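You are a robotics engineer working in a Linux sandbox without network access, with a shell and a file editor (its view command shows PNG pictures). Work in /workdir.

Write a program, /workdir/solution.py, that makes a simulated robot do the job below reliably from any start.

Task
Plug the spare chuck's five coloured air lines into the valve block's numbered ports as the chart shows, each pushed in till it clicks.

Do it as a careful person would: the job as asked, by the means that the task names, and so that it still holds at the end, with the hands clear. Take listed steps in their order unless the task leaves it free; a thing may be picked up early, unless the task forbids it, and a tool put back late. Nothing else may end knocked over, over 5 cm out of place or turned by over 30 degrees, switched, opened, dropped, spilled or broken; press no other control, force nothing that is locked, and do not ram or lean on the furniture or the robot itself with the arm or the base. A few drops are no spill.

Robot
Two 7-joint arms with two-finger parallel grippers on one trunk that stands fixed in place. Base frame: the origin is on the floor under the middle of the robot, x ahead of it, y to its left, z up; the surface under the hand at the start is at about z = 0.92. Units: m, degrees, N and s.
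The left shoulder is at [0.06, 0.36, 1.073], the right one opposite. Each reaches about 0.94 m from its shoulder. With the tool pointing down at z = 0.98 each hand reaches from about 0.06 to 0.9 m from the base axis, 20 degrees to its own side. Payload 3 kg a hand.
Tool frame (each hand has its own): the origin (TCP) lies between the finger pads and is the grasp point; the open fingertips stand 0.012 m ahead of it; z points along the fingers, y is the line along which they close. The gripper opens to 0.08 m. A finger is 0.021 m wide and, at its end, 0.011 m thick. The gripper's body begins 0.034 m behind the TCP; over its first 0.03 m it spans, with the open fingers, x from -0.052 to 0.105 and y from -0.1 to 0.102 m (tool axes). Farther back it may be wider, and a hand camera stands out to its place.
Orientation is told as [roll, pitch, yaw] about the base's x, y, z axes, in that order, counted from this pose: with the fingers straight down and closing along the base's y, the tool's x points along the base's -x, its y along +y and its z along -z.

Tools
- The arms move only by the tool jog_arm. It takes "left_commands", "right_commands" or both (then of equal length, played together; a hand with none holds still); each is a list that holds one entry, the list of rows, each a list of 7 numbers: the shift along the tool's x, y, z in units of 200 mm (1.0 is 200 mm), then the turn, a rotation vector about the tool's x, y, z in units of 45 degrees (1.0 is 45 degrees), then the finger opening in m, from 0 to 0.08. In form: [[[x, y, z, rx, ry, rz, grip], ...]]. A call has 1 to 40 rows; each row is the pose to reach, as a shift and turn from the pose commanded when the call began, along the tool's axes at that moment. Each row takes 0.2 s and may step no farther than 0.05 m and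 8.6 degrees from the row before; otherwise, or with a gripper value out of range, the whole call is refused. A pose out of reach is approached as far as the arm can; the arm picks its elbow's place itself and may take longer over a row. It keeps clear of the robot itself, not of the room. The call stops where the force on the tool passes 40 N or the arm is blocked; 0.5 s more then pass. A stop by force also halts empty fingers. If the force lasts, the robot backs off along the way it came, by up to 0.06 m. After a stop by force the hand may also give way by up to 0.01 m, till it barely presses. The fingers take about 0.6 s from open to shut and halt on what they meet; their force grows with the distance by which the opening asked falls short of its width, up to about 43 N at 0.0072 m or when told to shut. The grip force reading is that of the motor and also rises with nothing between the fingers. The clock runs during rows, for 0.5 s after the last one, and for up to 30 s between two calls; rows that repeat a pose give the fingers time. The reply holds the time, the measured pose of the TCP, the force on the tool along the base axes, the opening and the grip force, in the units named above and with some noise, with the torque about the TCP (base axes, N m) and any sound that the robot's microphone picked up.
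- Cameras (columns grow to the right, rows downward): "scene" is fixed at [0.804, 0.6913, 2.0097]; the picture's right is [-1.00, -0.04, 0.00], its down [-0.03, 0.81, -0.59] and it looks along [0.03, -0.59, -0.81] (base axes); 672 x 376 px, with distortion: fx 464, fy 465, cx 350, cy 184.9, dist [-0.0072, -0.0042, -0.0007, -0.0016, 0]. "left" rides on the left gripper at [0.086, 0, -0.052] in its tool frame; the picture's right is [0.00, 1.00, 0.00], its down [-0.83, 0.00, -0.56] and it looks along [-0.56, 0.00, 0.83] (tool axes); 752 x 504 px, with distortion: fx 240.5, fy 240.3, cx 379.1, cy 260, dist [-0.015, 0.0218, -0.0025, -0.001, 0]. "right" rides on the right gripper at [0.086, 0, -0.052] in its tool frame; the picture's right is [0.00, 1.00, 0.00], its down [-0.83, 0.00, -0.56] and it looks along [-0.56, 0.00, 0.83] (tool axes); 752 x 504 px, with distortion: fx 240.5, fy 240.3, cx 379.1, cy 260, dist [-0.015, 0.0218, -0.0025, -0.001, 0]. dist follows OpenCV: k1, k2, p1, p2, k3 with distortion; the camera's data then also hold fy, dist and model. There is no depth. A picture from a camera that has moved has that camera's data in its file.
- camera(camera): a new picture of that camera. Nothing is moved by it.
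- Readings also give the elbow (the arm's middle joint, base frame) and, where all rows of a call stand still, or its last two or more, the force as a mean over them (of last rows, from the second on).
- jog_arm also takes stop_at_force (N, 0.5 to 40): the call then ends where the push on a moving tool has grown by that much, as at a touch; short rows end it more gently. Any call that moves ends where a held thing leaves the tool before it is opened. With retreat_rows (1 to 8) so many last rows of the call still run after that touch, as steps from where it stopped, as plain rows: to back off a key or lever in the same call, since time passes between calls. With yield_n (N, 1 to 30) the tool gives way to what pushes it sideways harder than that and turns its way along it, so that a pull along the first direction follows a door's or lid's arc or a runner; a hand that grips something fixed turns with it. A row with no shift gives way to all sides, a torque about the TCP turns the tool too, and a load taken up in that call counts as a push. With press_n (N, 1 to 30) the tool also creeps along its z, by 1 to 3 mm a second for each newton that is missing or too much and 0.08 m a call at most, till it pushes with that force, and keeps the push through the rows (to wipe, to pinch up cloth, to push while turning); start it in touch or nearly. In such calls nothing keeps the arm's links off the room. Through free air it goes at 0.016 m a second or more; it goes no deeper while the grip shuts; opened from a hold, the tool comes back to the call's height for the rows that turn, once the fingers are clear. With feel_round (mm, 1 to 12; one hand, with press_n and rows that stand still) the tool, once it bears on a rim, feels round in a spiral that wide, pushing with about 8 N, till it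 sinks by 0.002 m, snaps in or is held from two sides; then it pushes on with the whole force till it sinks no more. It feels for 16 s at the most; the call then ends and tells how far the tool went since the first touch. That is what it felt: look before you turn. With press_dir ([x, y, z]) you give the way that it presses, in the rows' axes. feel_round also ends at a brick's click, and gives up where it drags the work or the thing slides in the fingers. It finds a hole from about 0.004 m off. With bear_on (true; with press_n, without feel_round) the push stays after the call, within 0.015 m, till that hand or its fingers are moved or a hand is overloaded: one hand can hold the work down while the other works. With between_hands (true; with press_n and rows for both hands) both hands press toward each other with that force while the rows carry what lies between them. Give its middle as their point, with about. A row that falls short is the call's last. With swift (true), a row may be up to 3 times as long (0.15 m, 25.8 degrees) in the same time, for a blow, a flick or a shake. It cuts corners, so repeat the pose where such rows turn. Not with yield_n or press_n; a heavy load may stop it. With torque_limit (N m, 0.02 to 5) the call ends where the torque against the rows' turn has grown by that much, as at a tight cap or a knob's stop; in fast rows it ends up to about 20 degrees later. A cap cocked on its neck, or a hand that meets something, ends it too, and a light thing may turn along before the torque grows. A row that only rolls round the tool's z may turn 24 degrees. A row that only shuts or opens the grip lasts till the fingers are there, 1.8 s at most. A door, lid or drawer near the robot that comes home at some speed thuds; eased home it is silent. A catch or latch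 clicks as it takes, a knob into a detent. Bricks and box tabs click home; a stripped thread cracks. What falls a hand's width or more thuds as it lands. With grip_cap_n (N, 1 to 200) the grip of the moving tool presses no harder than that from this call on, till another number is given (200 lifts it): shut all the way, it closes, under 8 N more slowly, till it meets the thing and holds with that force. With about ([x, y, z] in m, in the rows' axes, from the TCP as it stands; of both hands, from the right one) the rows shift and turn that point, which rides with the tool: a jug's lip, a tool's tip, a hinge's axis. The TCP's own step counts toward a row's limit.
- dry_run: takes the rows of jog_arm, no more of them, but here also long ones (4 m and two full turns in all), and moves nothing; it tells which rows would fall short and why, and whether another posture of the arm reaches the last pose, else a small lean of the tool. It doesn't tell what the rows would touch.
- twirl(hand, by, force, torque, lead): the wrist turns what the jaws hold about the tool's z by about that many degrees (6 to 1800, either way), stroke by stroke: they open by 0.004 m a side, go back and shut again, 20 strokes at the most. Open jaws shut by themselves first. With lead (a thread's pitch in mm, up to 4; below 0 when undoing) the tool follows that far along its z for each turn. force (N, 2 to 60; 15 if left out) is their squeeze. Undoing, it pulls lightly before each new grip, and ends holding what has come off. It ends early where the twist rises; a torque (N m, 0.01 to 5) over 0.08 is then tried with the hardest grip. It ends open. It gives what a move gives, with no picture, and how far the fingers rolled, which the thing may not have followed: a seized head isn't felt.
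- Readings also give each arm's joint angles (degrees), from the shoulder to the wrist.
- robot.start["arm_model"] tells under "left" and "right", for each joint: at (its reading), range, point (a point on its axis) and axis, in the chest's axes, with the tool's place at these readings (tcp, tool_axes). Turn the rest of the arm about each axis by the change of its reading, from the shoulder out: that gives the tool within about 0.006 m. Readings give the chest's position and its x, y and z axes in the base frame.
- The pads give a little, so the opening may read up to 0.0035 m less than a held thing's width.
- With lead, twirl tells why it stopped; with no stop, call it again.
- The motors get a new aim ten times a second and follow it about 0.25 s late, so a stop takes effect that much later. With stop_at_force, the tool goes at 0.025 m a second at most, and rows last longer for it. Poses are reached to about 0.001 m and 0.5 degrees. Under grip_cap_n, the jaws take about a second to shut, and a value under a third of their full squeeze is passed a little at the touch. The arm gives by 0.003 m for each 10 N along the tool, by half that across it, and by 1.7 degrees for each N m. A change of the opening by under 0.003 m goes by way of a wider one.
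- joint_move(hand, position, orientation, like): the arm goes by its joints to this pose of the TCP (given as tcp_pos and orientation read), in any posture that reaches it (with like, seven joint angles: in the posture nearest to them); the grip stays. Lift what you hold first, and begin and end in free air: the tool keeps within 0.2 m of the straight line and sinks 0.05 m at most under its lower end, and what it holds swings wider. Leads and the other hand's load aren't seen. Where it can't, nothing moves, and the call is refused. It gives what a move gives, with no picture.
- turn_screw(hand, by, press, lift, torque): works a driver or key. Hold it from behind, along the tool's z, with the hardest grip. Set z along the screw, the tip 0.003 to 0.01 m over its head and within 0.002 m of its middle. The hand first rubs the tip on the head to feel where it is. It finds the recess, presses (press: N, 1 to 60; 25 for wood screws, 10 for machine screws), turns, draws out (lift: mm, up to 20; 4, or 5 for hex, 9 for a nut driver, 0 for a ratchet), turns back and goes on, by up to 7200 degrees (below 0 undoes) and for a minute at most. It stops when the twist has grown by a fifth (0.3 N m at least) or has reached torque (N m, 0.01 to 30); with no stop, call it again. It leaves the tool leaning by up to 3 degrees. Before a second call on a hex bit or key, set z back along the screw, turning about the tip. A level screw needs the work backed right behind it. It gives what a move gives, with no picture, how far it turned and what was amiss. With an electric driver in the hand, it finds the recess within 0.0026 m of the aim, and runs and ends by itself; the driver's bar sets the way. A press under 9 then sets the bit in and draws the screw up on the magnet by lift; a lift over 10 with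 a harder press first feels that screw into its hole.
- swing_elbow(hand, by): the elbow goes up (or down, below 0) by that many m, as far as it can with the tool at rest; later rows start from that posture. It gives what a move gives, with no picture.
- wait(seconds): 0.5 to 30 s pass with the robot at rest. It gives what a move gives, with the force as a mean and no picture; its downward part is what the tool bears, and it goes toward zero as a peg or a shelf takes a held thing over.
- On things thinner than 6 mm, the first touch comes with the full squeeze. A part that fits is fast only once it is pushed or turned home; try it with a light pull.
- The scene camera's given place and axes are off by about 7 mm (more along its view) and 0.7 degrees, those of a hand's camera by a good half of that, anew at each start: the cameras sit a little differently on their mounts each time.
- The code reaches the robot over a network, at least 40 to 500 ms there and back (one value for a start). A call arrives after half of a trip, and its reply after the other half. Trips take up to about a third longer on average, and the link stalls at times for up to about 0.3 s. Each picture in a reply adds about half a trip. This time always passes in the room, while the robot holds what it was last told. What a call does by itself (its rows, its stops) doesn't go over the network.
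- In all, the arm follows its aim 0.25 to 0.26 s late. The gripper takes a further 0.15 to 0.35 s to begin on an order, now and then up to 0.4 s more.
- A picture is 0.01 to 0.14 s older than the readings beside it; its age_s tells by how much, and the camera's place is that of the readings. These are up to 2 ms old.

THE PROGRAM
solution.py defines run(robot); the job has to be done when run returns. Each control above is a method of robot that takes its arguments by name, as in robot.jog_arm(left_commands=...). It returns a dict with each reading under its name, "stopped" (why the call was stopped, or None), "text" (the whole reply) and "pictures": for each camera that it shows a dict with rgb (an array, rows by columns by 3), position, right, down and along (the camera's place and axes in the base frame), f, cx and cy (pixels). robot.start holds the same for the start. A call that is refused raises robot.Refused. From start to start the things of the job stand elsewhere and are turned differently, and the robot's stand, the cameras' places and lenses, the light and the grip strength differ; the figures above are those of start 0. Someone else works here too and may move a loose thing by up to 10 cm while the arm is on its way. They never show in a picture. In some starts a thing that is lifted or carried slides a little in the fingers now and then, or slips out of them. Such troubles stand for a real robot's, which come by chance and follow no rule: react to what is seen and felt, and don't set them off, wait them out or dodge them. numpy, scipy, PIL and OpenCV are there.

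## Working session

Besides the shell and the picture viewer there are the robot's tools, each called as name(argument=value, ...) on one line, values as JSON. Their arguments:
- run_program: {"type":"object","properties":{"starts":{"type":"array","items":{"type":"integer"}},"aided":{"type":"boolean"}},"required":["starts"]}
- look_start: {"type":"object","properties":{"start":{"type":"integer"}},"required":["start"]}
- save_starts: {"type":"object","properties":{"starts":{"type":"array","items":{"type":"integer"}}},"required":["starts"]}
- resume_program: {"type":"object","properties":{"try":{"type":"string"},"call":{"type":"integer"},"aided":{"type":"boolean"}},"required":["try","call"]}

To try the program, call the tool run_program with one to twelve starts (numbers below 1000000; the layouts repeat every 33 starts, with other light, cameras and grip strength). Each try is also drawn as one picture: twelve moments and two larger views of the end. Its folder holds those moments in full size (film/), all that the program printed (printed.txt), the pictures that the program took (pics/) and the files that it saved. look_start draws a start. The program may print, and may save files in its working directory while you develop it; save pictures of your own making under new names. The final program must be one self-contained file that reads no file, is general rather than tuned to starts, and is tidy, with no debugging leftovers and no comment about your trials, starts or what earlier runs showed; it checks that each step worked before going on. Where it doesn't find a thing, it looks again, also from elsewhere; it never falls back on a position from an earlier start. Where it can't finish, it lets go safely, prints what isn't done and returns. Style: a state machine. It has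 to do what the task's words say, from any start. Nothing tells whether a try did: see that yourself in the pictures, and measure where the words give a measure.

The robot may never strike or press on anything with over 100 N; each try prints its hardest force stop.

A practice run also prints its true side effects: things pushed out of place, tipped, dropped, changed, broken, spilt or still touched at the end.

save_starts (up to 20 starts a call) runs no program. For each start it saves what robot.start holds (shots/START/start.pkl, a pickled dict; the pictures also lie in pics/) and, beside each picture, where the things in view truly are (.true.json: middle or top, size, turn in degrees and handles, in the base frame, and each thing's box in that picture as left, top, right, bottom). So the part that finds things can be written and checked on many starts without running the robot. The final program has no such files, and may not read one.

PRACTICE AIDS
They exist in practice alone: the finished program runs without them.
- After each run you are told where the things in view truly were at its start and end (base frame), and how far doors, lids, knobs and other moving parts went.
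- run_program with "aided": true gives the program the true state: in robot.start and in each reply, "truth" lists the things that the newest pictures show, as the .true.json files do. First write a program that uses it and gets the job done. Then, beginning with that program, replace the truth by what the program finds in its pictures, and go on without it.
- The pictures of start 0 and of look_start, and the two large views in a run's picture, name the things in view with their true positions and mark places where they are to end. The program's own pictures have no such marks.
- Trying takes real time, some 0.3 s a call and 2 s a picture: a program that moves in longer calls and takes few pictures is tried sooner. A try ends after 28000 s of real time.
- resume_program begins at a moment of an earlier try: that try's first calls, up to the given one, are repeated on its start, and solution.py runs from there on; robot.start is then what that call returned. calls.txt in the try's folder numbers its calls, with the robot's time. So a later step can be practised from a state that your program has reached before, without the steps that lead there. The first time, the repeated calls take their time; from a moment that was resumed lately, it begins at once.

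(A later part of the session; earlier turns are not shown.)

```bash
                break
            if block.back(self.held().tip) > home / 2:
                hand.move(press_n=22, feel_round=6, press_dir=(hand.aim[1].T @ block.ahead).tolist())
            else:
                hand.shift(0.008 * block.ahead, step=0.003, stop_at_force=28)
        return self.try_pull if self.holding() else self.withdraw

    def try_pull(self):
        """A plug counts as in if it clicked, or went all the way, and stays at a light pull."""
        block, hand = self.block, self.hand
        went_home = hand.clicked or block.back(self.held().centre) < SEAT + 0.0015
        pushed_to = hand.pose()[0]
        hand.move((pushed_to, hand.aim[1]))
        hand.shift(-0.008 * block.ahead, step=0.002, stop_at_force=6 if hand.clicked else 14)
        if went_home and (pushed_to - hand.pose()[0]) @ block.ahead < 0.004:
            self.seated.add(self.colour)
            hand.move((hand.pose()[0], hand.aim[1]))
            return self.withdraw
        if not self.aim_nipple(STAND_OFF, 22):
            return self.withdraw
        again = self.attempt(f"push the {self.colour} plug home", 8) % 2 == 0
        return self.line_up if again else self.put_back

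    def put_back(self):
        """Lay the plug down where it lay before, to take it anew."""
        self.spot = self.free_spot(self.colour) or self.homes[self.colour]
        return self.lay_down if self.holding() else self.withdraw

    def lay_down(self):
        held = self.held(np.zeros(3), self.block.yaw)
        pos = self.at_height(self.spot.centre, held.resting_height()) - held.centre
        lowest = grasp_of(self.spot, self.block, PLUGGING_GRIP, self.grasp.lean).pos[2]
        pos[2] = max(pos[2], lowest) + 0.0015
        if not self.bring(pos) and self.holding():
            self.attempt(f"lay the {self.colour} plug down", 4)
        return self.withdraw

    def withdraw(self):
        self.hold = None
        self.hand.move(opening=self.grasp.opening)
        self.hand.move((self.at_height(self.hand.aim[0], 0.09) - 0.004 * self.block.ahead, self.hand.aim[1]), step=0.015)
        return self.survey

    def inspect(self):
        """Every port must be covered, by the colour that the chart gives it."""
        views = self.look_twice(0.005, 0.06, 0.125, 13)
        open_ports = {number for view in views for _, number, _ in see_ports(view, self.block, 0.003)}
        for colour, number in self.chart.items():
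            plug = Plug(self.block.port(number) - SEAT * self.block.ahead, self.block.yaw)
            if number in open_ports or not any(looks_like(view, self.block, colour, plug) for view in views):
                self.seated.remove(colour)
        return self.finish if len(self.seated) == len(COLOURS) else self.survey

    def finish(self):
        self.go_over(0, 0.06, 0.22)
        print("Done:", ", ".join(f"{colour} in port {self.chart[colour]}" for colour in sorted(COLOURS, key=self.chart.get)))

    def let_go(self):
        """Set down what the hand holds, open it and lift it clear."""
        try:
            if self.hold and self.holding():
                self.spot = self.homes.get(self.colour, self.spot)
                self.tries.clear()
                self.lay_down()
            self.hand.move(opening=max(self.hand.opening, OPENING))
            self.hand.shift(max(0.0, BENCH_Z + 0.22 - self.hand.aim[0][2]) * Z)
        except self.robot.Refused as reason:
            print("The hand could not be moved clear:", reason)

    # ----- Planning

    def balls(self, colour, *more_ports):
        ports = [self.chart[seated] for seated in self.seated] + list(more_ports)
        return obstacles(self.block, ports, [plug for other, plug in self.loose.items() if other != colour])

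    def rested(self, plug):
        """A plug that is seen about as high as it would rest on the bench does rest on it."""
        gap = plug.centre[2] - self.block.bench - plug.resting_height()
        if gap > 0.002:
            return plug
        level = Plug(plug.centre, plug.yaw, plug.pitch if abs(plug.pitch) > 2.5 else 0.0)
        return Plug(self.at_height(plug.centre, level.resting_height()), level.yaw, level.pitch)

    def lies_flat(self, plug):
        return plug.centre[2] < self.block.bench + LYING_HEIGHT + 0.002

    def has_room(self, plug, balls, margin):
        lean = self.hand.leans([(plug.centre + 0.008 * Z, plug.yaw)])[0]
        return not overlap(grasp_of(plug, self.block, PLUGGING_GRIP, lean), balls, margin)

    def buried_by(self, colour):
        """The loose plug that would be out of reach under this one's line once it is plugged in, if any."""
        number = self.chart[colour]
        line = obstacles(self.block, [number], [])[len(obstacles(self.block, [], [])):]
        under = [other for other, plug in self.loose.items() if other != colour and not self.has_room(plug, line, 0.002)]
        return min(under, key=lambda other: np.linalg.norm(self.loose[other].centre - self.block.port(number)), default=None)

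    def free_spot(self, colour, next_port=None):
        """The nearest place where the plug can lie and be taken up again, without passing another loose
        one. Lines hang toward the chuck, so only the outermost plug is laid on that side of the next port."""
        block = self.block
        origin = self.loose[colour] if next_port else self.homes.get(colour, self.loose[colour])
        now = block.side(origin.centre)
        others = [block.side(plug.centre) for other, plug in self.loose.items() if other != colour]
        low = max([side + 0.032 for side in others if side < now], default=-0.135)
        high = min([side - 0.032 for side in others if side >= now], default=0.17)
        if next_port and (low > -0.135 or next_port > 1):
            low = max(low, block.side(block.port(next_port)))
        spots = [Plug(block.at(side, back, LYING_HEIGHT), block.yaw)
                 for side in np.arange(low, high, 0.002) for back in (0.052, 0.06, 0.068)]
        spots.sort(key=lambda spot: np.linalg.norm(spot.centre - origin.centre))
        balls = self.balls(colour, *filter(None, [next_port]))
        for margin in (0.012, 0.008, 0.004):
            for spot in spots:
                if self.has_room(spot, balls, margin / 1 if False else margin):
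                    return spot
        return None

    def plan_grasp(self, plug):
        """The grasp that keeps clear of everything; one further back if there is no room at the sleeve."""
        block = self.block
        goal = self.spot.centre if self.spot else block.port(self.chart[self.colour]) - 0.015 * block.ahead
        leans = self.hand.leans([(plug.centre - 0.008 * plug.axis + 0.008 * Z, plug.yaw), (goal + 0.008 * Z, block.yaw)])
        balls, balks = self.balls(self.colour), self.balks[self.colour]
        grips = (PLUGGING_GRIP, *REAR_GRIPS)

        def cost(grasp):
            rank = (grips.index(grasp.grip) - max(0, balks - 1)) % len(grips)
            crowding = 4000 * overlap(grasp, balls) + 700 * overlap(grasp, balls, 0.003 + 0.002 * balks)
            return crowding + 6 * bool(rank) + 2 * rank + 0.1 * abs(grasp.yaw - plug.yaw) + 0.1 * abs(grasp.lean - LEAN)

        return min((grasp_of(plug, block, grip, lean, turn)
                    for grip, lean, turn in product(grips, leans[:10], range(-15, 16, 5))), key=cost)

    # ----- Moving

    def at_height(self, point, up):
        return np.array([point[0], point[1], self.block.bench + up])

    def go_over(self, side, back, up, turn=0, lean=LEAN, roll=0):
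        pos, yaw = self.block.at(side, back, up), self.block.yaw + turn
        self.hand.move((pos, tool_rot(yaw, self.hand.leans([(pos, yaw)], lean)[0], roll)))

    def look_twice(self, side, back, up, lean):
        views = []
        for way in (-1, 1):
            self.go_over(side + 0.025 * way, back, up, 18 * way, lean)
            views.append(self.hand.look())
        return views

    def holding(self):
        width = self.hand.read("finger_gap")
        return (0.01 if self.grasp.grip < PLUG_END else 0.001) < width < 0.018

    def held(self, tcp=None, yaw=None):
        """Pose of the held plug with the hand at this place and heading, or else where it is now."""
        if tcp is None:
            tcp, yaw = self.hand.pose()[0], float(self.hand.read("orientation")[2])
        middle = tcp + Rot.from_euler("z", yaw, degrees=True).apply(self.hold.centre)
        return Plug(middle, yaw, self.hold.pitch, self.hold.roll)

    def bring(self, pos):
        """Lift the plug over what lies between, turn it toward the block, carry it and lower it to pos."""
        block, hand = self.block, self.hand
        start, rot = hand.aim[0], tool_rot(block.yaw, self.grasp.lean)
        left, right = sorted((block.side(start), block.side(pos)))

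        def crossed(points):
            return any(left - 0.025 < block.side(point) < right + 0.025 for point in points)

        up = LYING_HEIGHT + 0.008
        if crossed(plug.centre for colour, plug in self.loose.items() if colour != self.colour):
            up = PORT_HEIGHT
        if crossed(block.port(self.chart[colour]) for colour in self.seated) or abs(wrap(self.held().yaw - block.yaw)) > 25:
            up = OVER_LINES
        up = max(up - self.hold.centre[2], start[2] - block.bench, pos[2] - block.bench)
        for path, force in (([(self.at_height(start, up), hand.aim[1])], 15),
                            ([(self.at_height(start, up), rot), (self.at_height(pos, up), rot)], 15), ([(pos, rot)], 8)):
            if not (hand.move(*path, step=0.005, stop_at_force=force) and self.holding()):
                return False
        return True

    def aim_nipple(self, back, force=10):
        """Move the nipple, on the port's axis, to so far before the face."""
        block = self.block
        pos = block.port(self.chart[self.colour]) - back * block.ahead - self.held(np.zeros(3), block.yaw).tip
        arrived = self.hand.move((pos, tool_rot(block.yaw, self.grasp.lean)), step=0.004, stop_at_force=force)
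        return arrived and self.holding()


def run(robot):
    Job(robot).run()
E
python - <<'E'
s=open('/workdir/dev/main.py').read()
s=s.replace("margin / 1 if False else margin","margin")
open('/workdir/dev/main.py','w').write(s)
E
cat > dev/t13.py <<'E'
import sys,glob,json,pickle; sys.path.insert(0,'dev')
import main as M
from main import *
from PIL import Image
from mont import mont,zoom
np.set_printoptions(suppress=True,precision=2,linewidth=200)
def getpic(f):
    p=json.load(open(f[:-4]+'.json')); p['rgb']=np.array(Image.open(f).convert('RGB')); return p
od=M.digit_scores; S=[]
def ds(*a):
    r=od(*a); S.append(r); return r
M.digit_scores=ds
for f in sorted(glob.glob('runs/00[79]*/pics/002_left.png')):
    d=f[:-13]; b=spot_block([View(getpic(d+f'/000_{h}.png')) for h in('left','right')])
    v=View(getpic(f)); S.clear(); r=read_chart(v,b)
    print(f[5:17],r,[len(find_swatches(v,b,c)) for c in HUES],np.array(S[-4:]).round(2).tolist())
E
python dev/t13.py
```

```text
007_start1/p {'red': 5, 'yellow': 2, 'green': 3, 'blue': 1, 'white': 4} [1, 1, 2, 1] [[0.5199999809265137, 0.6299999952316284, 0.75, 0.5699999928474426, 0.9100000262260437], [0.5600000023841858, 0.9100000262260437, 0.6100000143051147, 0.6800000071525574, 0.5699999928474426], [0.6200000047683716, 0.800000011920929, 0.8399999737739563, 0.6399999856948853, 0.7200000286102295], [0.8999999761581421, 0.5299999713897705, 0.6600000262260437, 0.699999988079071, 0.4699999988079071]]
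007_start25/ {'red': 5, 'yellow': 2, 'green': 3, 'blue': 1, 'white': 4} [1, 1, 2, 2] [[0.6800000071525574, 0.6700000166893005, 0.7799999713897705, 0.6800000071525574, 0.8199999928474426], [0.7200000286102295, 0.9100000262260437, 0.6700000166893005, 0.6200000047683716, 0.6299999952316284], [0.7200000286102295, 0.800000011920929, 0.8399999737739563, 0.6499999761581421, 0.7300000190734863], [0.9599999785423279, 0.5400000214576721, 0.6700000166893005, 0.6899999976158142, 0.4699999988079071]]
007_start4/p {'red': 5, 'yellow': 2, 'green': 3, 'blue': 1, 'white': 4} [1, 2, 1, 2] [[0.6899999976158142, 0.5799999833106995, 0.699999988079071, 0.7099999785423279, 0.7300000190734863], [0.7300000190734863, 0.8600000143051147, 0.6000000238418579, 0.5899999737739563, 0.6000000238418579], [0.75, 0.7300000190734863, 0.75, 0.6299999952316284, 0.6499999761581421], [0.949999988079071, 0.49000000953674316, 0.6700000166893005, 0.6899999976158142, 0.4699999988079071]]
009_start0/p {'red': 5, 'yellow': 2, 'green': 3, 'blue': 1, 'white': 4} [1, 1, 2, 2] [[0.6700000166893005, 0.6299999952316284, 0.75, 0.6800000071525574, 0.8100000023841858], [0.7300000190734863, 0.8899999856948853, 0.6399999856948853, 0.6399999856948853, 0.6399999856948853], [0.75, 0.7900000214576721, 0.8299999833106995, 0.6600000262260437, 0.7099999785423279], [0.949999988079071, 0.5299999713897705, 0.6800000071525574, 0.699999988079071, 0.49000000953674316]]
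009_start12/ {'red': 5, 'yellow': 2, 'green': 3, 'blue': 1, 'white': 4} [1, 1, 2, 2] [[0.7099999785423279, 0.6700000166893005, 0.7400000095367432, 0.75, 0.800000011920929], [0.75, 0.8999999761581421, 0.6700000166893005, 0.6700000166893005, 0.6399999856948853], [0.7599999904632568, 0.800000011920929, 0.8399999737739563, 0.6700000166893005, 0.7300000190734863], [0.9599999785423279, 0.5699999928474426, 0.699999988079071, 0.7300000190734863, 0.5]]
009_start25/ {'red': 5, 'yellow': 2, 'green': 3, 'blue': 1, 'white': 4} [1, 2, 2, 2] [[0.6800000071525574, 0.6399999856948853, 0.7400000095367432, 0.7099999785423279, 0.8100000023841858], [0.7099999785423279, 0.9100000262260437, 0.6399999856948853, 0.6299999952316284, 0.6399999856948853], [0.7400000095367432, 0.800000011920929, 0.8199999928474426, 0.6600000262260437, 0.7099999785423279], [0.949999988079071, 0.5299999713897705, 0.6700000166893005, 0.6899999976158142, 0.46000000834465027]]
009_start31/ {'red': 5, 'yellow': 2, 'green': 3, 'blue': 1, 'white': 4} [1, 1, 2, 1] [[0.6399999856948853, 0.6700000166893005, 0.7599999904632568, 0.6700000166893005, 0.8500000238418579], [0.6800000071525574, 0.9200000166893005, 0.6600000262260437, 0.6800000071525574, 0.6499999761581421], [0.7099999785423279, 0.8100000023841858, 0.8700000047683716, 0.6399999856948853, 0.7599999904632568], [0.9399999976158142, 0.550000011920929, 0.6899999976158142, 0.699999988079071, 0.5]]
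```

```bash
cd /workdir; ls; ls dev; wc -l dev/main.py dev/hook.py; sed -n 1,420p dev/main.py
```

```text
dev
pics
runs
shots
solution.py
start0
v
base.py
blocks.pkl
c3.npy
cam.py
core0.py
core1.py
e1.py
e2.py
e3.py
e4.py
e5.py
e6.py
e7.py
hook.py
lg
main.py
mont.py
plug.py
t1.py
t10.py
t11.py
t12.py
t13.py
t2.py
t3.py
t4.py
t5.py
t6.py
t7.py
t8.py
t9.py
top.py
  885 dev/main.py
   37 dev/hook.py
  922 total
"""Plug the spare chuck's five air lines into the valve block, as the chart shows.

The left hand's camera reads the chart. The right hand measures the block, then takes the plugs one
by one from the bench and pushes each into its port till it clicks. A plug that lies where another
line is going to hang is first laid aside. Lengths are in m, angles in degrees.
"""
from collections import Counter, namedtuple
from itertools import product

import cv2
import numpy as np
from scipy.optimize import least_squares, linear_sum_assignment
from scipy.spatial.transform import Rotation as Rot

X, Y, Z = np.eye(3)
TOOL_DOWN = np.diag([-1.0, 1.0, -1.0])

# The valve block.
BENCH_Z = 0.92
PORT_PITCH, PORT_HEIGHT = 0.038, 0.036
BUTTON_HEIGHT, BUTTON_SETBACK = 0.077, 0.029

# A plug, along its axis from its middle: ferrule, six-sided sleeve, nipple.
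SLEEVE_REAR, SLEEVE_FRONT, PLUG_END = -0.0134, 0.0098, 0.023
SLEEVE_RADIUS, LYING_HEIGHT = 0.0079, 0.007
SEAT = 0.010  # from the block's face to the middle of a plug that is home
HUES = {"red": 2, "yellow": 48, "green": 135, "blue": 220}
COLOURS = (*HUES, "white")

# Handling.
PLUGGING_GRIP = 0.005  # how far behind the plug's middle the pads take it
REAR_GRIPS = (0.016, 0.026, 0.036)  # the same, to draw a plug out of a tight place
OPENING = 0.022
LEAN = 7
OVER_LINES = 0.062  # height at which a carried plug passes over the seated ones
STAND_OFF = 0.008  # from the face to the nipple before the push
LEFT_HAND_REST = np.array([0.38, 0.42, 1.3])


def unit(v):
    return v / np.linalg.norm(v)


def heading(yaw):
    return np.array([np.cos(np.radians(yaw)), np.sin(np.radians(yaw)), 0.0])


def wrap(angle):
    return (angle + 180) % 360 - 180


def tool_rot(yaw, lean=0.0, roll=0.0):
    """Tool axes with the fingers down, closing across the heading and leaning toward it."""
    return Rot.from_euler("xyz", [roll, -lean, yaw], degrees=True).as_matrix() @ TOOL_DOWN


def between(a, b, t):
    """The pose that lies the share t of the way from pose a to pose b."""
    turn = Rot.from_matrix(a[1].T @ b[1]).as_rotvec()
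    return a[0] + t * (b[0] - a[0]), a[1] @ Rot.from_rotvec(t * turn).as_matrix()


def grid(centre, across, down, width, height, step):
    u = np.arange(-round(width / 2 / step), round(width / 2 / step) + 1) * step
    v = np.arange(-round(height / 2 / step), round(height / 2 / step) + 1) * step
    return centre + u[None, :, None] * across + v[:, None, None] * down


# ---------------------------------------------------------------------------------------------
# Cameras and the valve block


class View:
    """A picture with its camera. Mount is the camera's shift and turn from its given place."""

    def __init__(self, picture, mount=np.zeros(6)):
        self.rgb = np.asarray(picture["rgb"], np.float32)
        self.focal = np.array([picture["f"], picture.get("fy", picture["f"])])
        self.middle = np.array([picture["cx"], picture["cy"]])
        self.dist = np.array(picture.get("dist", np.zeros(5)), float)
        self.given_pos = np.array(picture["position"], float)
        self.given_rot = Rot.from_matrix(np.array([picture[k] for k in ("right", "down", "along")]).T).as_matrix()
        self.correct(mount)

    def correct(self, mount):
        self.pos = self.given_pos + self.given_rot @ mount[:3]
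        self.rot = self.given_rot @ Rot.from_rotvec(mount[3:]).as_matrix()

    def project(self, points):
        q = (np.asarray(points, float) - self.pos) @ self.rot
        depth = np.maximum(q[..., 2], 1e-3)
        x, y = np.clip(q[..., 0] / depth, -3, 3), np.clip(q[..., 1] / depth, -3, 3)
        k1, k2, p1, p2, k3 = self.dist
        r2 = x * x + y * y
        gain = 1 + r2 * (k1 + r2 * (k2 + r2 * k3))
        u = x * gain + 2 * p1 * x * y + p2 * (r2 + 2 * x * x)
        v = y * gain + p1 * (r2 + 2 * y * y) + 2 * p2 * x * y
        return np.stack([u, v], -1) * self.focal + self.middle

    def sample(self, points, image=None):
        uv = self.project(points).astype(np.float32)
        return cv2.remap(self.rgb if image is None else image, uv[..., 0], uv[..., 1], cv2.INTER_LINEAR)


class Block:
    """Pose of the valve block: its middle port, and the heading that leads into the ports."""

    def __init__(self, middle, yaw):
        self.middle, self.yaw = np.array(middle, float), yaw
        self.ahead = heading(yaw)
        self.right = np.cross(self.ahead, Z)
        self.bench = self.middle[2] - PORT_HEIGHT

    def port(self, number):
        return self.middle + (number - 3) * PORT_PITCH * self.right

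    def at(self, side, back, up):
        """The point so far right of the middle port, before the face and over the bench."""
        return self.middle + side * self.right - back * self.ahead + (up - PORT_HEIGHT) * Z

    def side(self, point):
        return (point - self.middle) @ self.right

    def back(self, point):
        return (self.middle - point) @ self.ahead


def spot_block(views):
    """Rough pose of the block from the row of five orange buttons on its top, or None."""
    points = grid(np.array([0.6, -0.1, BENCH_Z + BUTTON_HEIGHT]), X, Y, 0.9, 1.2, 0.0015)
    ring = (np.abs(np.hypot(*np.mgrid[-5:6, -5:6]) - 4.3) < 0.6).astype(np.uint8)
    rows = []
    for view in views:
        r, g, b = cv2.split(cv2.GaussianBlur(view.rgb, (0, 0), 0.7))
        orange = cv2.GaussianBlur(view.sample(points, r - b - np.abs(g - 0.6 * b - 0.4 * r)), (0, 0), 1.0)
        dot = orange - 0.5 * (cv2.dilate(orange, ring) + cv2.filter2D(orange, -1, ring / ring.sum()))
        peak = (dot == cv2.dilate(dot, np.ones((7, 7), np.uint8))) & (dot > 6)
        dots, strength = points[peak], dot[peak]
        apart = np.linalg.norm(dots[:, None] - dots[None], axis=2)
        for first, last in zip(*np.nonzero(np.triu(np.abs(apart - 4 * PORT_PITCH) < 0.008))):
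            miss = np.linalg.norm(np.linspace(dots[first], dots[last], 5)[:, None] - dots[None], axis=2)
            if miss.min(1).max() < 0.004:
                row = miss.argmin(1)
                rows.append((strength[row].min(), dots[row].mean(0), unit(np.cross(Z, dots[last] - dots[first]))))
    if not rows:
        return None
    _, centre, ahead = max(rows, key=lambda row: row[0])
    ahead = ahead * np.sign(ahead @ centre)
    middle = centre - BUTTON_SETBACK * ahead + (PORT_HEIGHT - BUTTON_HEIGHT) * Z
    return Block(middle, np.degrees(np.arctan2(ahead[1], ahead[0])))


def see_ports(view, block, slack):
    """Sights (view, port number, pixel) of the open ports' rings, within slack of their expected places."""
    step, size = 0.00025, 0.022
    radius = np.linalg.norm(grid(np.zeros(3), X, Y, size, size, step), axis=2)
    brass, shade = (cv2.GaussianBlur(np.float32(np.select([radius < 0.006, radius < 0.0085], levels[:2], levels[2])), (0, 0), 2)
                    for levels in ((0.0, 1.0, 0.0), (0.15, 0.7, 1.0)))
    sights = []
    for number in range(1, 6):
        points = grid(block.port(number), block.right, -Z, size + 2 * slack, size + 2 * slack, step)
        r, g, b = cv2.split(view.sample(points))
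        score = (cv2.matchTemplate((r + g) / 2 - b, brass, cv2.TM_CCOEFF_NORMED)
                 + cv2.matchTemplate(g, shade, cv2.TM_CCOEFF_NORMED)) / 2
        row, column = np.unravel_index(score.argmax(), score.shape)
        if score.max() > 0.8 and 0 < min(row, column) and max(row, column) < len(score) - 1:
            right, down = (step * (index - (len(score) - 1) / 2 + 0.5 * (a - c) / (a - 2 * top + c)) for index, (a, top, c)
                           in ((column, score[row, column - 1:column + 2]), (row, score[row - 1:row + 2, column])))
            sights.append((view, number, view.project(block.port(number) + right * block.right - down * Z)))
    return sights


def fit_block(sights, block, mount):
    """Fit the block's pose and the camera's mount to the sights. Also returns the block's uncertainty."""
    views = {view for view, _, _ in sights}

    def misfit(x):
        trial = Block(x[6:9], np.degrees(x[9]))
        for view in views:
            view.correct(x[:6])
        pixels = [(view.project(trial.port(number)) - pixel) / 0.2 for view, number, pixel in sights]
        return np.concatenate(pixels + [x[:3] / 0.004, x[3:6] / 0.008, [(trial.bench - BENCH_Z) / 0.01]])

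    start = np.r_[mount, block.middle, np.radians(block.yaw)]
    fit = least_squares(misfit, start, x_scale=0.001, loss="soft_l1", f_scale=2)
    spread = np.sqrt(np.abs(np.diag(np.linalg.pinv(fit.jac.T @ fit.jac))[6:9]).max())
    return Block(fit.x[6:9], np.degrees(fit.x[9])), fit.x[:6], spread * max(1.0, np.sqrt(np.mean(fit.fun ** 2)))


# ---------------------------------------------------------------------------------------------
# Colours and the chart


def colour_map(view, block, colour):
    """How much each pixel looks like the colour (0 to 1), with the bench taken as dark grey."""
    bench = view.sample(grid(block.at(-0.05, 0.07, 0), block.right, block.ahead, 0.4, 0.12, 0.005))
    bench = bench[bench.sum(2) > 0]
    grey = np.median(bench if len(bench) > 50 else view.rgb.reshape(-1, 3), 0)
    hue, saturation, value = cv2.split(cv2.cvtColor(cv2.GaussianBlur(view.rgb, (0, 0), 0.8) / grey, cv2.COLOR_RGB2HSV))
    if colour == "white":
        return np.clip(value - 1, 0, 1) * np.clip((0.45 - saturation) / 0.15, 0, 1)
    hue_fits = np.clip((32 - np.abs(wrap(hue - HUES[colour]))) / 12, 0, 1)
    return hue_fits * np.clip((saturation - 0.25) / 0.3, 0, 1) * np.clip(value / 0.4, 0, 1)


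def find_swatches(view, block, colour):
    """Solid bars of the colour, each as its middle and its long side in pixels."""
    mask = np.uint8(colour_map(view, block, colour) > 0.5)
    bars = []
    for outline in cv2.findContours(mask, cv2.RETR_EXTERNAL, cv2.CHAIN_APPROX_NONE)[0]:
        m = cv2.moments(outline)
        if m["m00"] > 100 and m["m00"] > 0.85 * cv2.contourArea(cv2.convexHull(outline)):
            spreads, axes = np.linalg.eigh(np.array([[m["mu20"], m["mu11"]], [m["mu11"], m["mu02"]]]) / m["m00"])
            if 2 < np.sqrt(spreads[1] / spreads[0]) < 8:
                bars.append((np.array([m["m10"], m["m01"]]) / m["m00"], np.sqrt(12 * spreads[1]) * axes[:, 1]))
    return bars


def digit_scores(view, middle, along, down):
    """How well the digits 1 to 5 match the print on the left of a swatch; down is one row's step."""
    cell = np.float32(middle + grid(np.zeros(3), X, Y, 48, 48, 1)[..., :2] @ [along / 96, down / 32] - 0.77 * along)
    ink = -cv2.remap(view.rgb[..., 1], cell[..., 0], cell[..., 1], cv2.INTER_LINEAR)
    scores = []
    for digit in "12345":
        glyph = cv2.putText(np.zeros((120, 100), np.uint8), digit, (10, 100), cv2.FONT_HERSHEY_SIMPLEX, 3.7, 255, 15)
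        glyph = cv2.GaussianBlur(np.float32(cv2.resize(glyph, (24, 32), interpolation=cv2.INTER_AREA)), (0, 0), 1.2)
        scores.append(cv2.matchTemplate(ink, glyph, cv2.TM_CCOEFF_NORMED).max())
    return scores


def read_chart(view, block):
    """The port number for each colour, or None. The four hued swatches must stand in one column,
    in the rows that their digits name; white has the row that is left."""
    upward = unit(np.subtract(*view.project(view.pos + view.rot[:, 2] + np.outer([0.01, 0], Z))))
    for bars in product(*(find_swatches(view, block, colour) for colour in HUES)):
        middles, sides = (np.array(part) for part in zip(*bars))
        lengths = np.linalg.norm(sides, axis=1)
        column = middles[(middles @ upward).argmin()] - middles[(middles @ upward).argmax()]
        if lengths.max() > 1.6 * lengths.min() or not 0.4 < np.linalg.norm(column) / lengths.mean() < 2:
            continue
        sides *= np.sign(sides @ [column[1], -column[0]])[:, None]
        for rows_apart in (4, 3):
            scores = np.array([digit_scores(view, middle, side, column / rows_apart * np.linalg.norm(side) / lengths.mean())
                               for middle, side in zip(middles, sides)])
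            numbers = linear_sum_assignment(scores, maximize=True)[1] + 1
            (step, _), off_line = np.polyfit(numbers, middles, 1, full=True)[:2]
            in_rows = step @ column > 0 and np.sqrt(off_line.sum()) < 0.35 * np.linalg.norm(step)
            if in_rows and scores[range(4), numbers - 1].min() > 0.5:
                return dict(zip(COLOURS, [*map(int, numbers), 15 - int(numbers.sum())]))
    return None


# ---------------------------------------------------------------------------------------------
# Plugs


class Plug:
    """Pose of a plug: its middle, and its axes (x toward the nipple, z through a flat of the sleeve)."""

    def __init__(self, centre, yaw, pitch=0.0, roll=0.0):
        self.centre, self.yaw, self.pitch, self.roll = np.array(centre, float), yaw, pitch, roll
        self.rot = Rot.from_euler("xyz", [roll, -pitch, yaw], degrees=True).as_matrix()
        self.axis = self.rot[:, 0]
        self.tip = self.centre + PLUG_END * self.axis

    def nudged(self, change):
        """The pose shifted by change[:3] (mm ahead, left, up) and turned by change[3:] (yaw, pitch, roll)."""
        ahead = heading(self.yaw)
        shift = change[0] * ahead + change[1] * np.cross(Z, ahead) + change[2] * Z
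        return Plug(self.centre + shift / 1000, self.yaw + change[3], self.pitch + change[4], self.roll + change[5])

    def resting_height(self):
        """Height of its middle when, pitched as it is, it just touches the bench."""
        rise, run = self.axis[2], np.cos(np.radians(self.pitch))
        return max(LYING_HEIGHT * run - min(SLEEVE_REAR * rise, SLEEVE_FRONT * rise), 0.003 * run + PLUG_END * abs(rise))

    def ring(self, along, radius, corners):
        angle = np.arange(corners) * 2 * np.pi / corners
        return self.centre + np.c_[np.full(corners, along), radius * np.cos(angle), radius * np.sin(angle)] @ self.rot.T

    def draw(self, view, pixels, blur):
        """Soft masks of the sleeve's faces, the ferrule and the nipple over the given pixels."""
        def fill(outline):
            edge = np.roll(outline, -1, 0) - outline
            normal = edge[:, ::-1] * [1, -1] / np.maximum(np.linalg.norm(edge, axis=1), 1e-6)[:, None]
            depth = np.float32((outline * normal).sum(1))[:, None] - np.float32(normal) @ pixels.reshape(2, -1)
            return 0.5 + 0.5 * np.tanh(depth.min(0) / (2 * blur)).reshape(pixels.shape[1:])

        def hull(*rings):
            outline = view.project(np.vstack(rings))
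            return fill(outline[cv2.convexHull(np.float32(outline), returnPoints=False)[:, 0]])

        rear, front = (view.project(self.ring(along, SLEEVE_RADIUS, 6)) for along in (SLEEVE_REAR, SLEEVE_FRONT))
        sides = [np.array([rear[k], rear[k - 1], front[k - 1], front[k]]) for k in range(6)]
        faces = np.array([fill(outline) for outline in sides + [rear, front[::-1]]])
        near = hull(self.ring(SLEEVE_REAR, 0.005, 10), self.ring(-PLUG_END, 0.0035, 10))
        far = hull(self.ring(SLEEVE_FRONT, 0.003, 10), self.ring(PLUG_END, 0.003, 10))
        if self.axis @ (view.pos - self.centre) > 0:
            near, far = far, near
        return np.dstack([*(faces * (1 - near)), near, far * (1 - faces.sum(0))])


def edges_round(view, plug, blur, detail):
    """The patch of the view round a plug: its pixels, which of them count, and their edges. None if out of view."""
    outline = view.project(np.vstack([plug.ring(along, SLEEVE_RADIUS + 0.004, 12)
                                      for along in (SLEEVE_REAR - 0.003, SLEEVE_FRONT + 0.003)]))
    low, high = outline.min(0).astype(int) - 6, outline.max(0).astype(int) + 7
    if (low < 0).any() or (high > view.rgb.shape[1::-1]).any():
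        return None
    inside = cv2.fillConvexPoly(np.zeros((high - low)[::-1], np.uint8), cv2.convexHull(np.int32(outline - low)), 1) > 0
    patch = np.sqrt(view.rgb[low[1]:high[1], low[0]:high[0]])
    patch = cv2.GaussianBlur(patch - 0.6 * patch.mean(2, keepdims=True), (0, 0), blur)
    edges = (patch - cv2.blur(patch, detail))[inside]
    pixels = np.float32(np.meshgrid(np.arange(low[0], high[0]), np.arange(low[1], high[1])))
    return view, pixels, inside, edges / (np.linalg.norm(edges) + 1e-6)


def fit_plug(views, plug, slack=(4, 4, 4, 10, 10, 8)):
    """Move the plug's pose till its drawing explains the edges in the views. Slack tells how far each
    number of Plug.nudged may plausibly change. Returns the pose and the share that it explains."""
    slack = np.array(slack, float)
    for blur, detail in ((1.2, (21, 21)), (0.5, (9, 9))):
        patches = list(filter(None, (edges_round(view, plug, blur, detail) for view in views)))
        if not patches:
            return plug, 0.0

        def misfit(x):
            trial, parts = plug.nudged(x * slack), []
            for view, pixels, inside, edges in patches:
                masks = trial.draw(view, pixels, blur)
                basis = (masks - cv2.blur(masks, detail))[inside].astype(float)
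                shades = np.linalg.solve(basis.T @ basis + 0.3 * np.eye(basis.shape[1]), basis.T @ edges)
                parts.append((edges - basis @ shades).ravel())
            return np.concatenate(parts + [0.04 * x])

        x = np.zeros(6)
        rest = misfit(x)
        for _ in range(12):
            slope = np.array([(misfit(x + 0.01 * e) - rest) / 0.01 for e in np.eye(6)])
            step = np.linalg.solve(slope @ slope.T, -slope @ rest)
            step, rest = min([(0 * step, rest)] + [(g * step, misfit(x + g * step)) for g in (1.0, 2.5)],
                             key=lambda option: option[1] @ option[1])
            x = x + step
            if np.abs(step).max() < 0.01:
                break
        plug = plug.nudged(x * slack)
    return plug, 1 - rest[:-6] @ rest[:-6] / len(patches)


def plug_likeness(views, maps, poses):
    """For poses (rows of x, y, z, yaw, pitch): colour on the sleeve and on the line behind it, none round about."""
    sleeve = (-11, -6, -2, 3, 8)
    marks = [(1.0, [(x, y, z) for x in sleeve for y, z in ((-6, 2), (0, 7), (6, 2))]),
             (0.25, [(x, 0, 0) for x in (-26, -29, -32)]),
             (-0.7, [(x, y, 0) for x in sleeve for y in (-12, 12)]),
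             (-0.3, [(14, -4, 7), (14, 0, 7), (14, 4, 7), (26, 0, 7), (32, 0, 3)]),
             (-0.2, [(-18, -6, 5), (-18, 6, 5), (-24, -6, 3), (-24, 6, 3)])]
    weights = np.concatenate([np.full(len(places), weight / len(places)) for weight, places in marks])
    turns = Rot.from_euler("yz", np.c_[-poses[:, 4], poses[:, 3]], degrees=True).as_matrix()
    points = poses[:, None, :3] + np.concatenate([places for _, places in marks]) / 1000 @ turns.transpose(0, 2, 1)
    return np.mean([view.sample(points, shown) @ weights for view, shown in zip(views, maps)], 0)


def find_plug(views, block, colour):
    """Search the space before the block for the plug of this colour. Returns its pose or None."""
    maps = [colour_map(view, block, colour) for view in views]
    planes = np.array([grid(block.at(0.03, 0.125, up), block.right, block.ahead, 0.5, 0.24, 0.002)
                       for up in (0.011, 0.02, 0.03, 0.04)])
    coloured = [np.min([view.sample(plane, shown) for view, shown in zip(views, maps)], 0) for plane in planes]
    thick = np.array([cv2.blur(layer, (5, 5)) - cv2.blur(layer, (15, 15)) for layer in coloured])
    seeds = np.repeat(planes.reshape(-1, 3)[np.argsort(thick, None)[-400:]] - 0.004 * Z, 12, 0)
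    chance = np.random.default_rng(0)
    poses = np.c_[seeds, block.yaw + chance.normal(0, 70, len(seeds)), np.zeros(len(seeds))]
    for spread in (1.0, 0.8, 0.6, 0.4, 0.3, 0.2, 0.1):
        poses += spread * chance.normal(size=poses.shape) * [0.003, 0.003, 0.003, 12, 8]
        poses[:, 2] = np.maximum(poses[:, 2], block.bench + LYING_HEIGHT)
        scores = plug_likeness(views, maps, poses) - 0.002 * np.abs(poses[:, 4])
        poses = np.repeat(poses[np.argsort(-scores)[:40]], 30, 0)
    if scores.max() < 0.6:
        return None
    plug, explained = fit_plug(views, Plug(poses[0, :3], *poses[0, 3:]))
    return plug if explained > 0.2 else None


def looks_like(view, block, colour, plug):
    """Whether the view shows the colour all along the top of the sleeve."""
    top = plug.centre + np.outer(np.linspace(-0.01, 0.006, 9), plug.axis) + 0.006 * Z
    return view.sample(top[None], colour_map(view, block, colour)).mean() > 0.5


# ---------------------------------------------------------------------------------------------
# The hand, and room for it

Grasp = namedtuple("Grasp", "pos yaw lean opening grip")


class Hand:
    """One arm, moved by absolute poses (position, axes) of its TCP."""

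    def __init__(self, robot, side):
        self.robot, self.side, self.reply = robot, side, robot.start
        self.shoulder = np.add(robot.start["arm_model"][side]["point"][0], robot.start["chest position"])
        self.opening = 0.08
        self.mount = np.zeros(6)
        self.aim, self.readings = self.pose(), 1
        self.clicked = False

    def read(self, name):
        return np.array(self.reply[f"{self.side}_{name}"])

    def pose(self):
        return self.read("tcp_pos"), Rot.from_euler("xyz", self.read("orientation"), degrees=True).as_matrix() @ TOOL_DOWN

    def look(self):
        return View(self.robot.camera(camera=self.side)["pictures"][self.side], self.mount)

    def leans(self, stations, wanted=LEAN):
        """The leans with which the arm, neither folded nor stretched to its limit, reaches every
        (position, yaw). Those nearest to the wanted lean come first."""
        def excess(lean):
```

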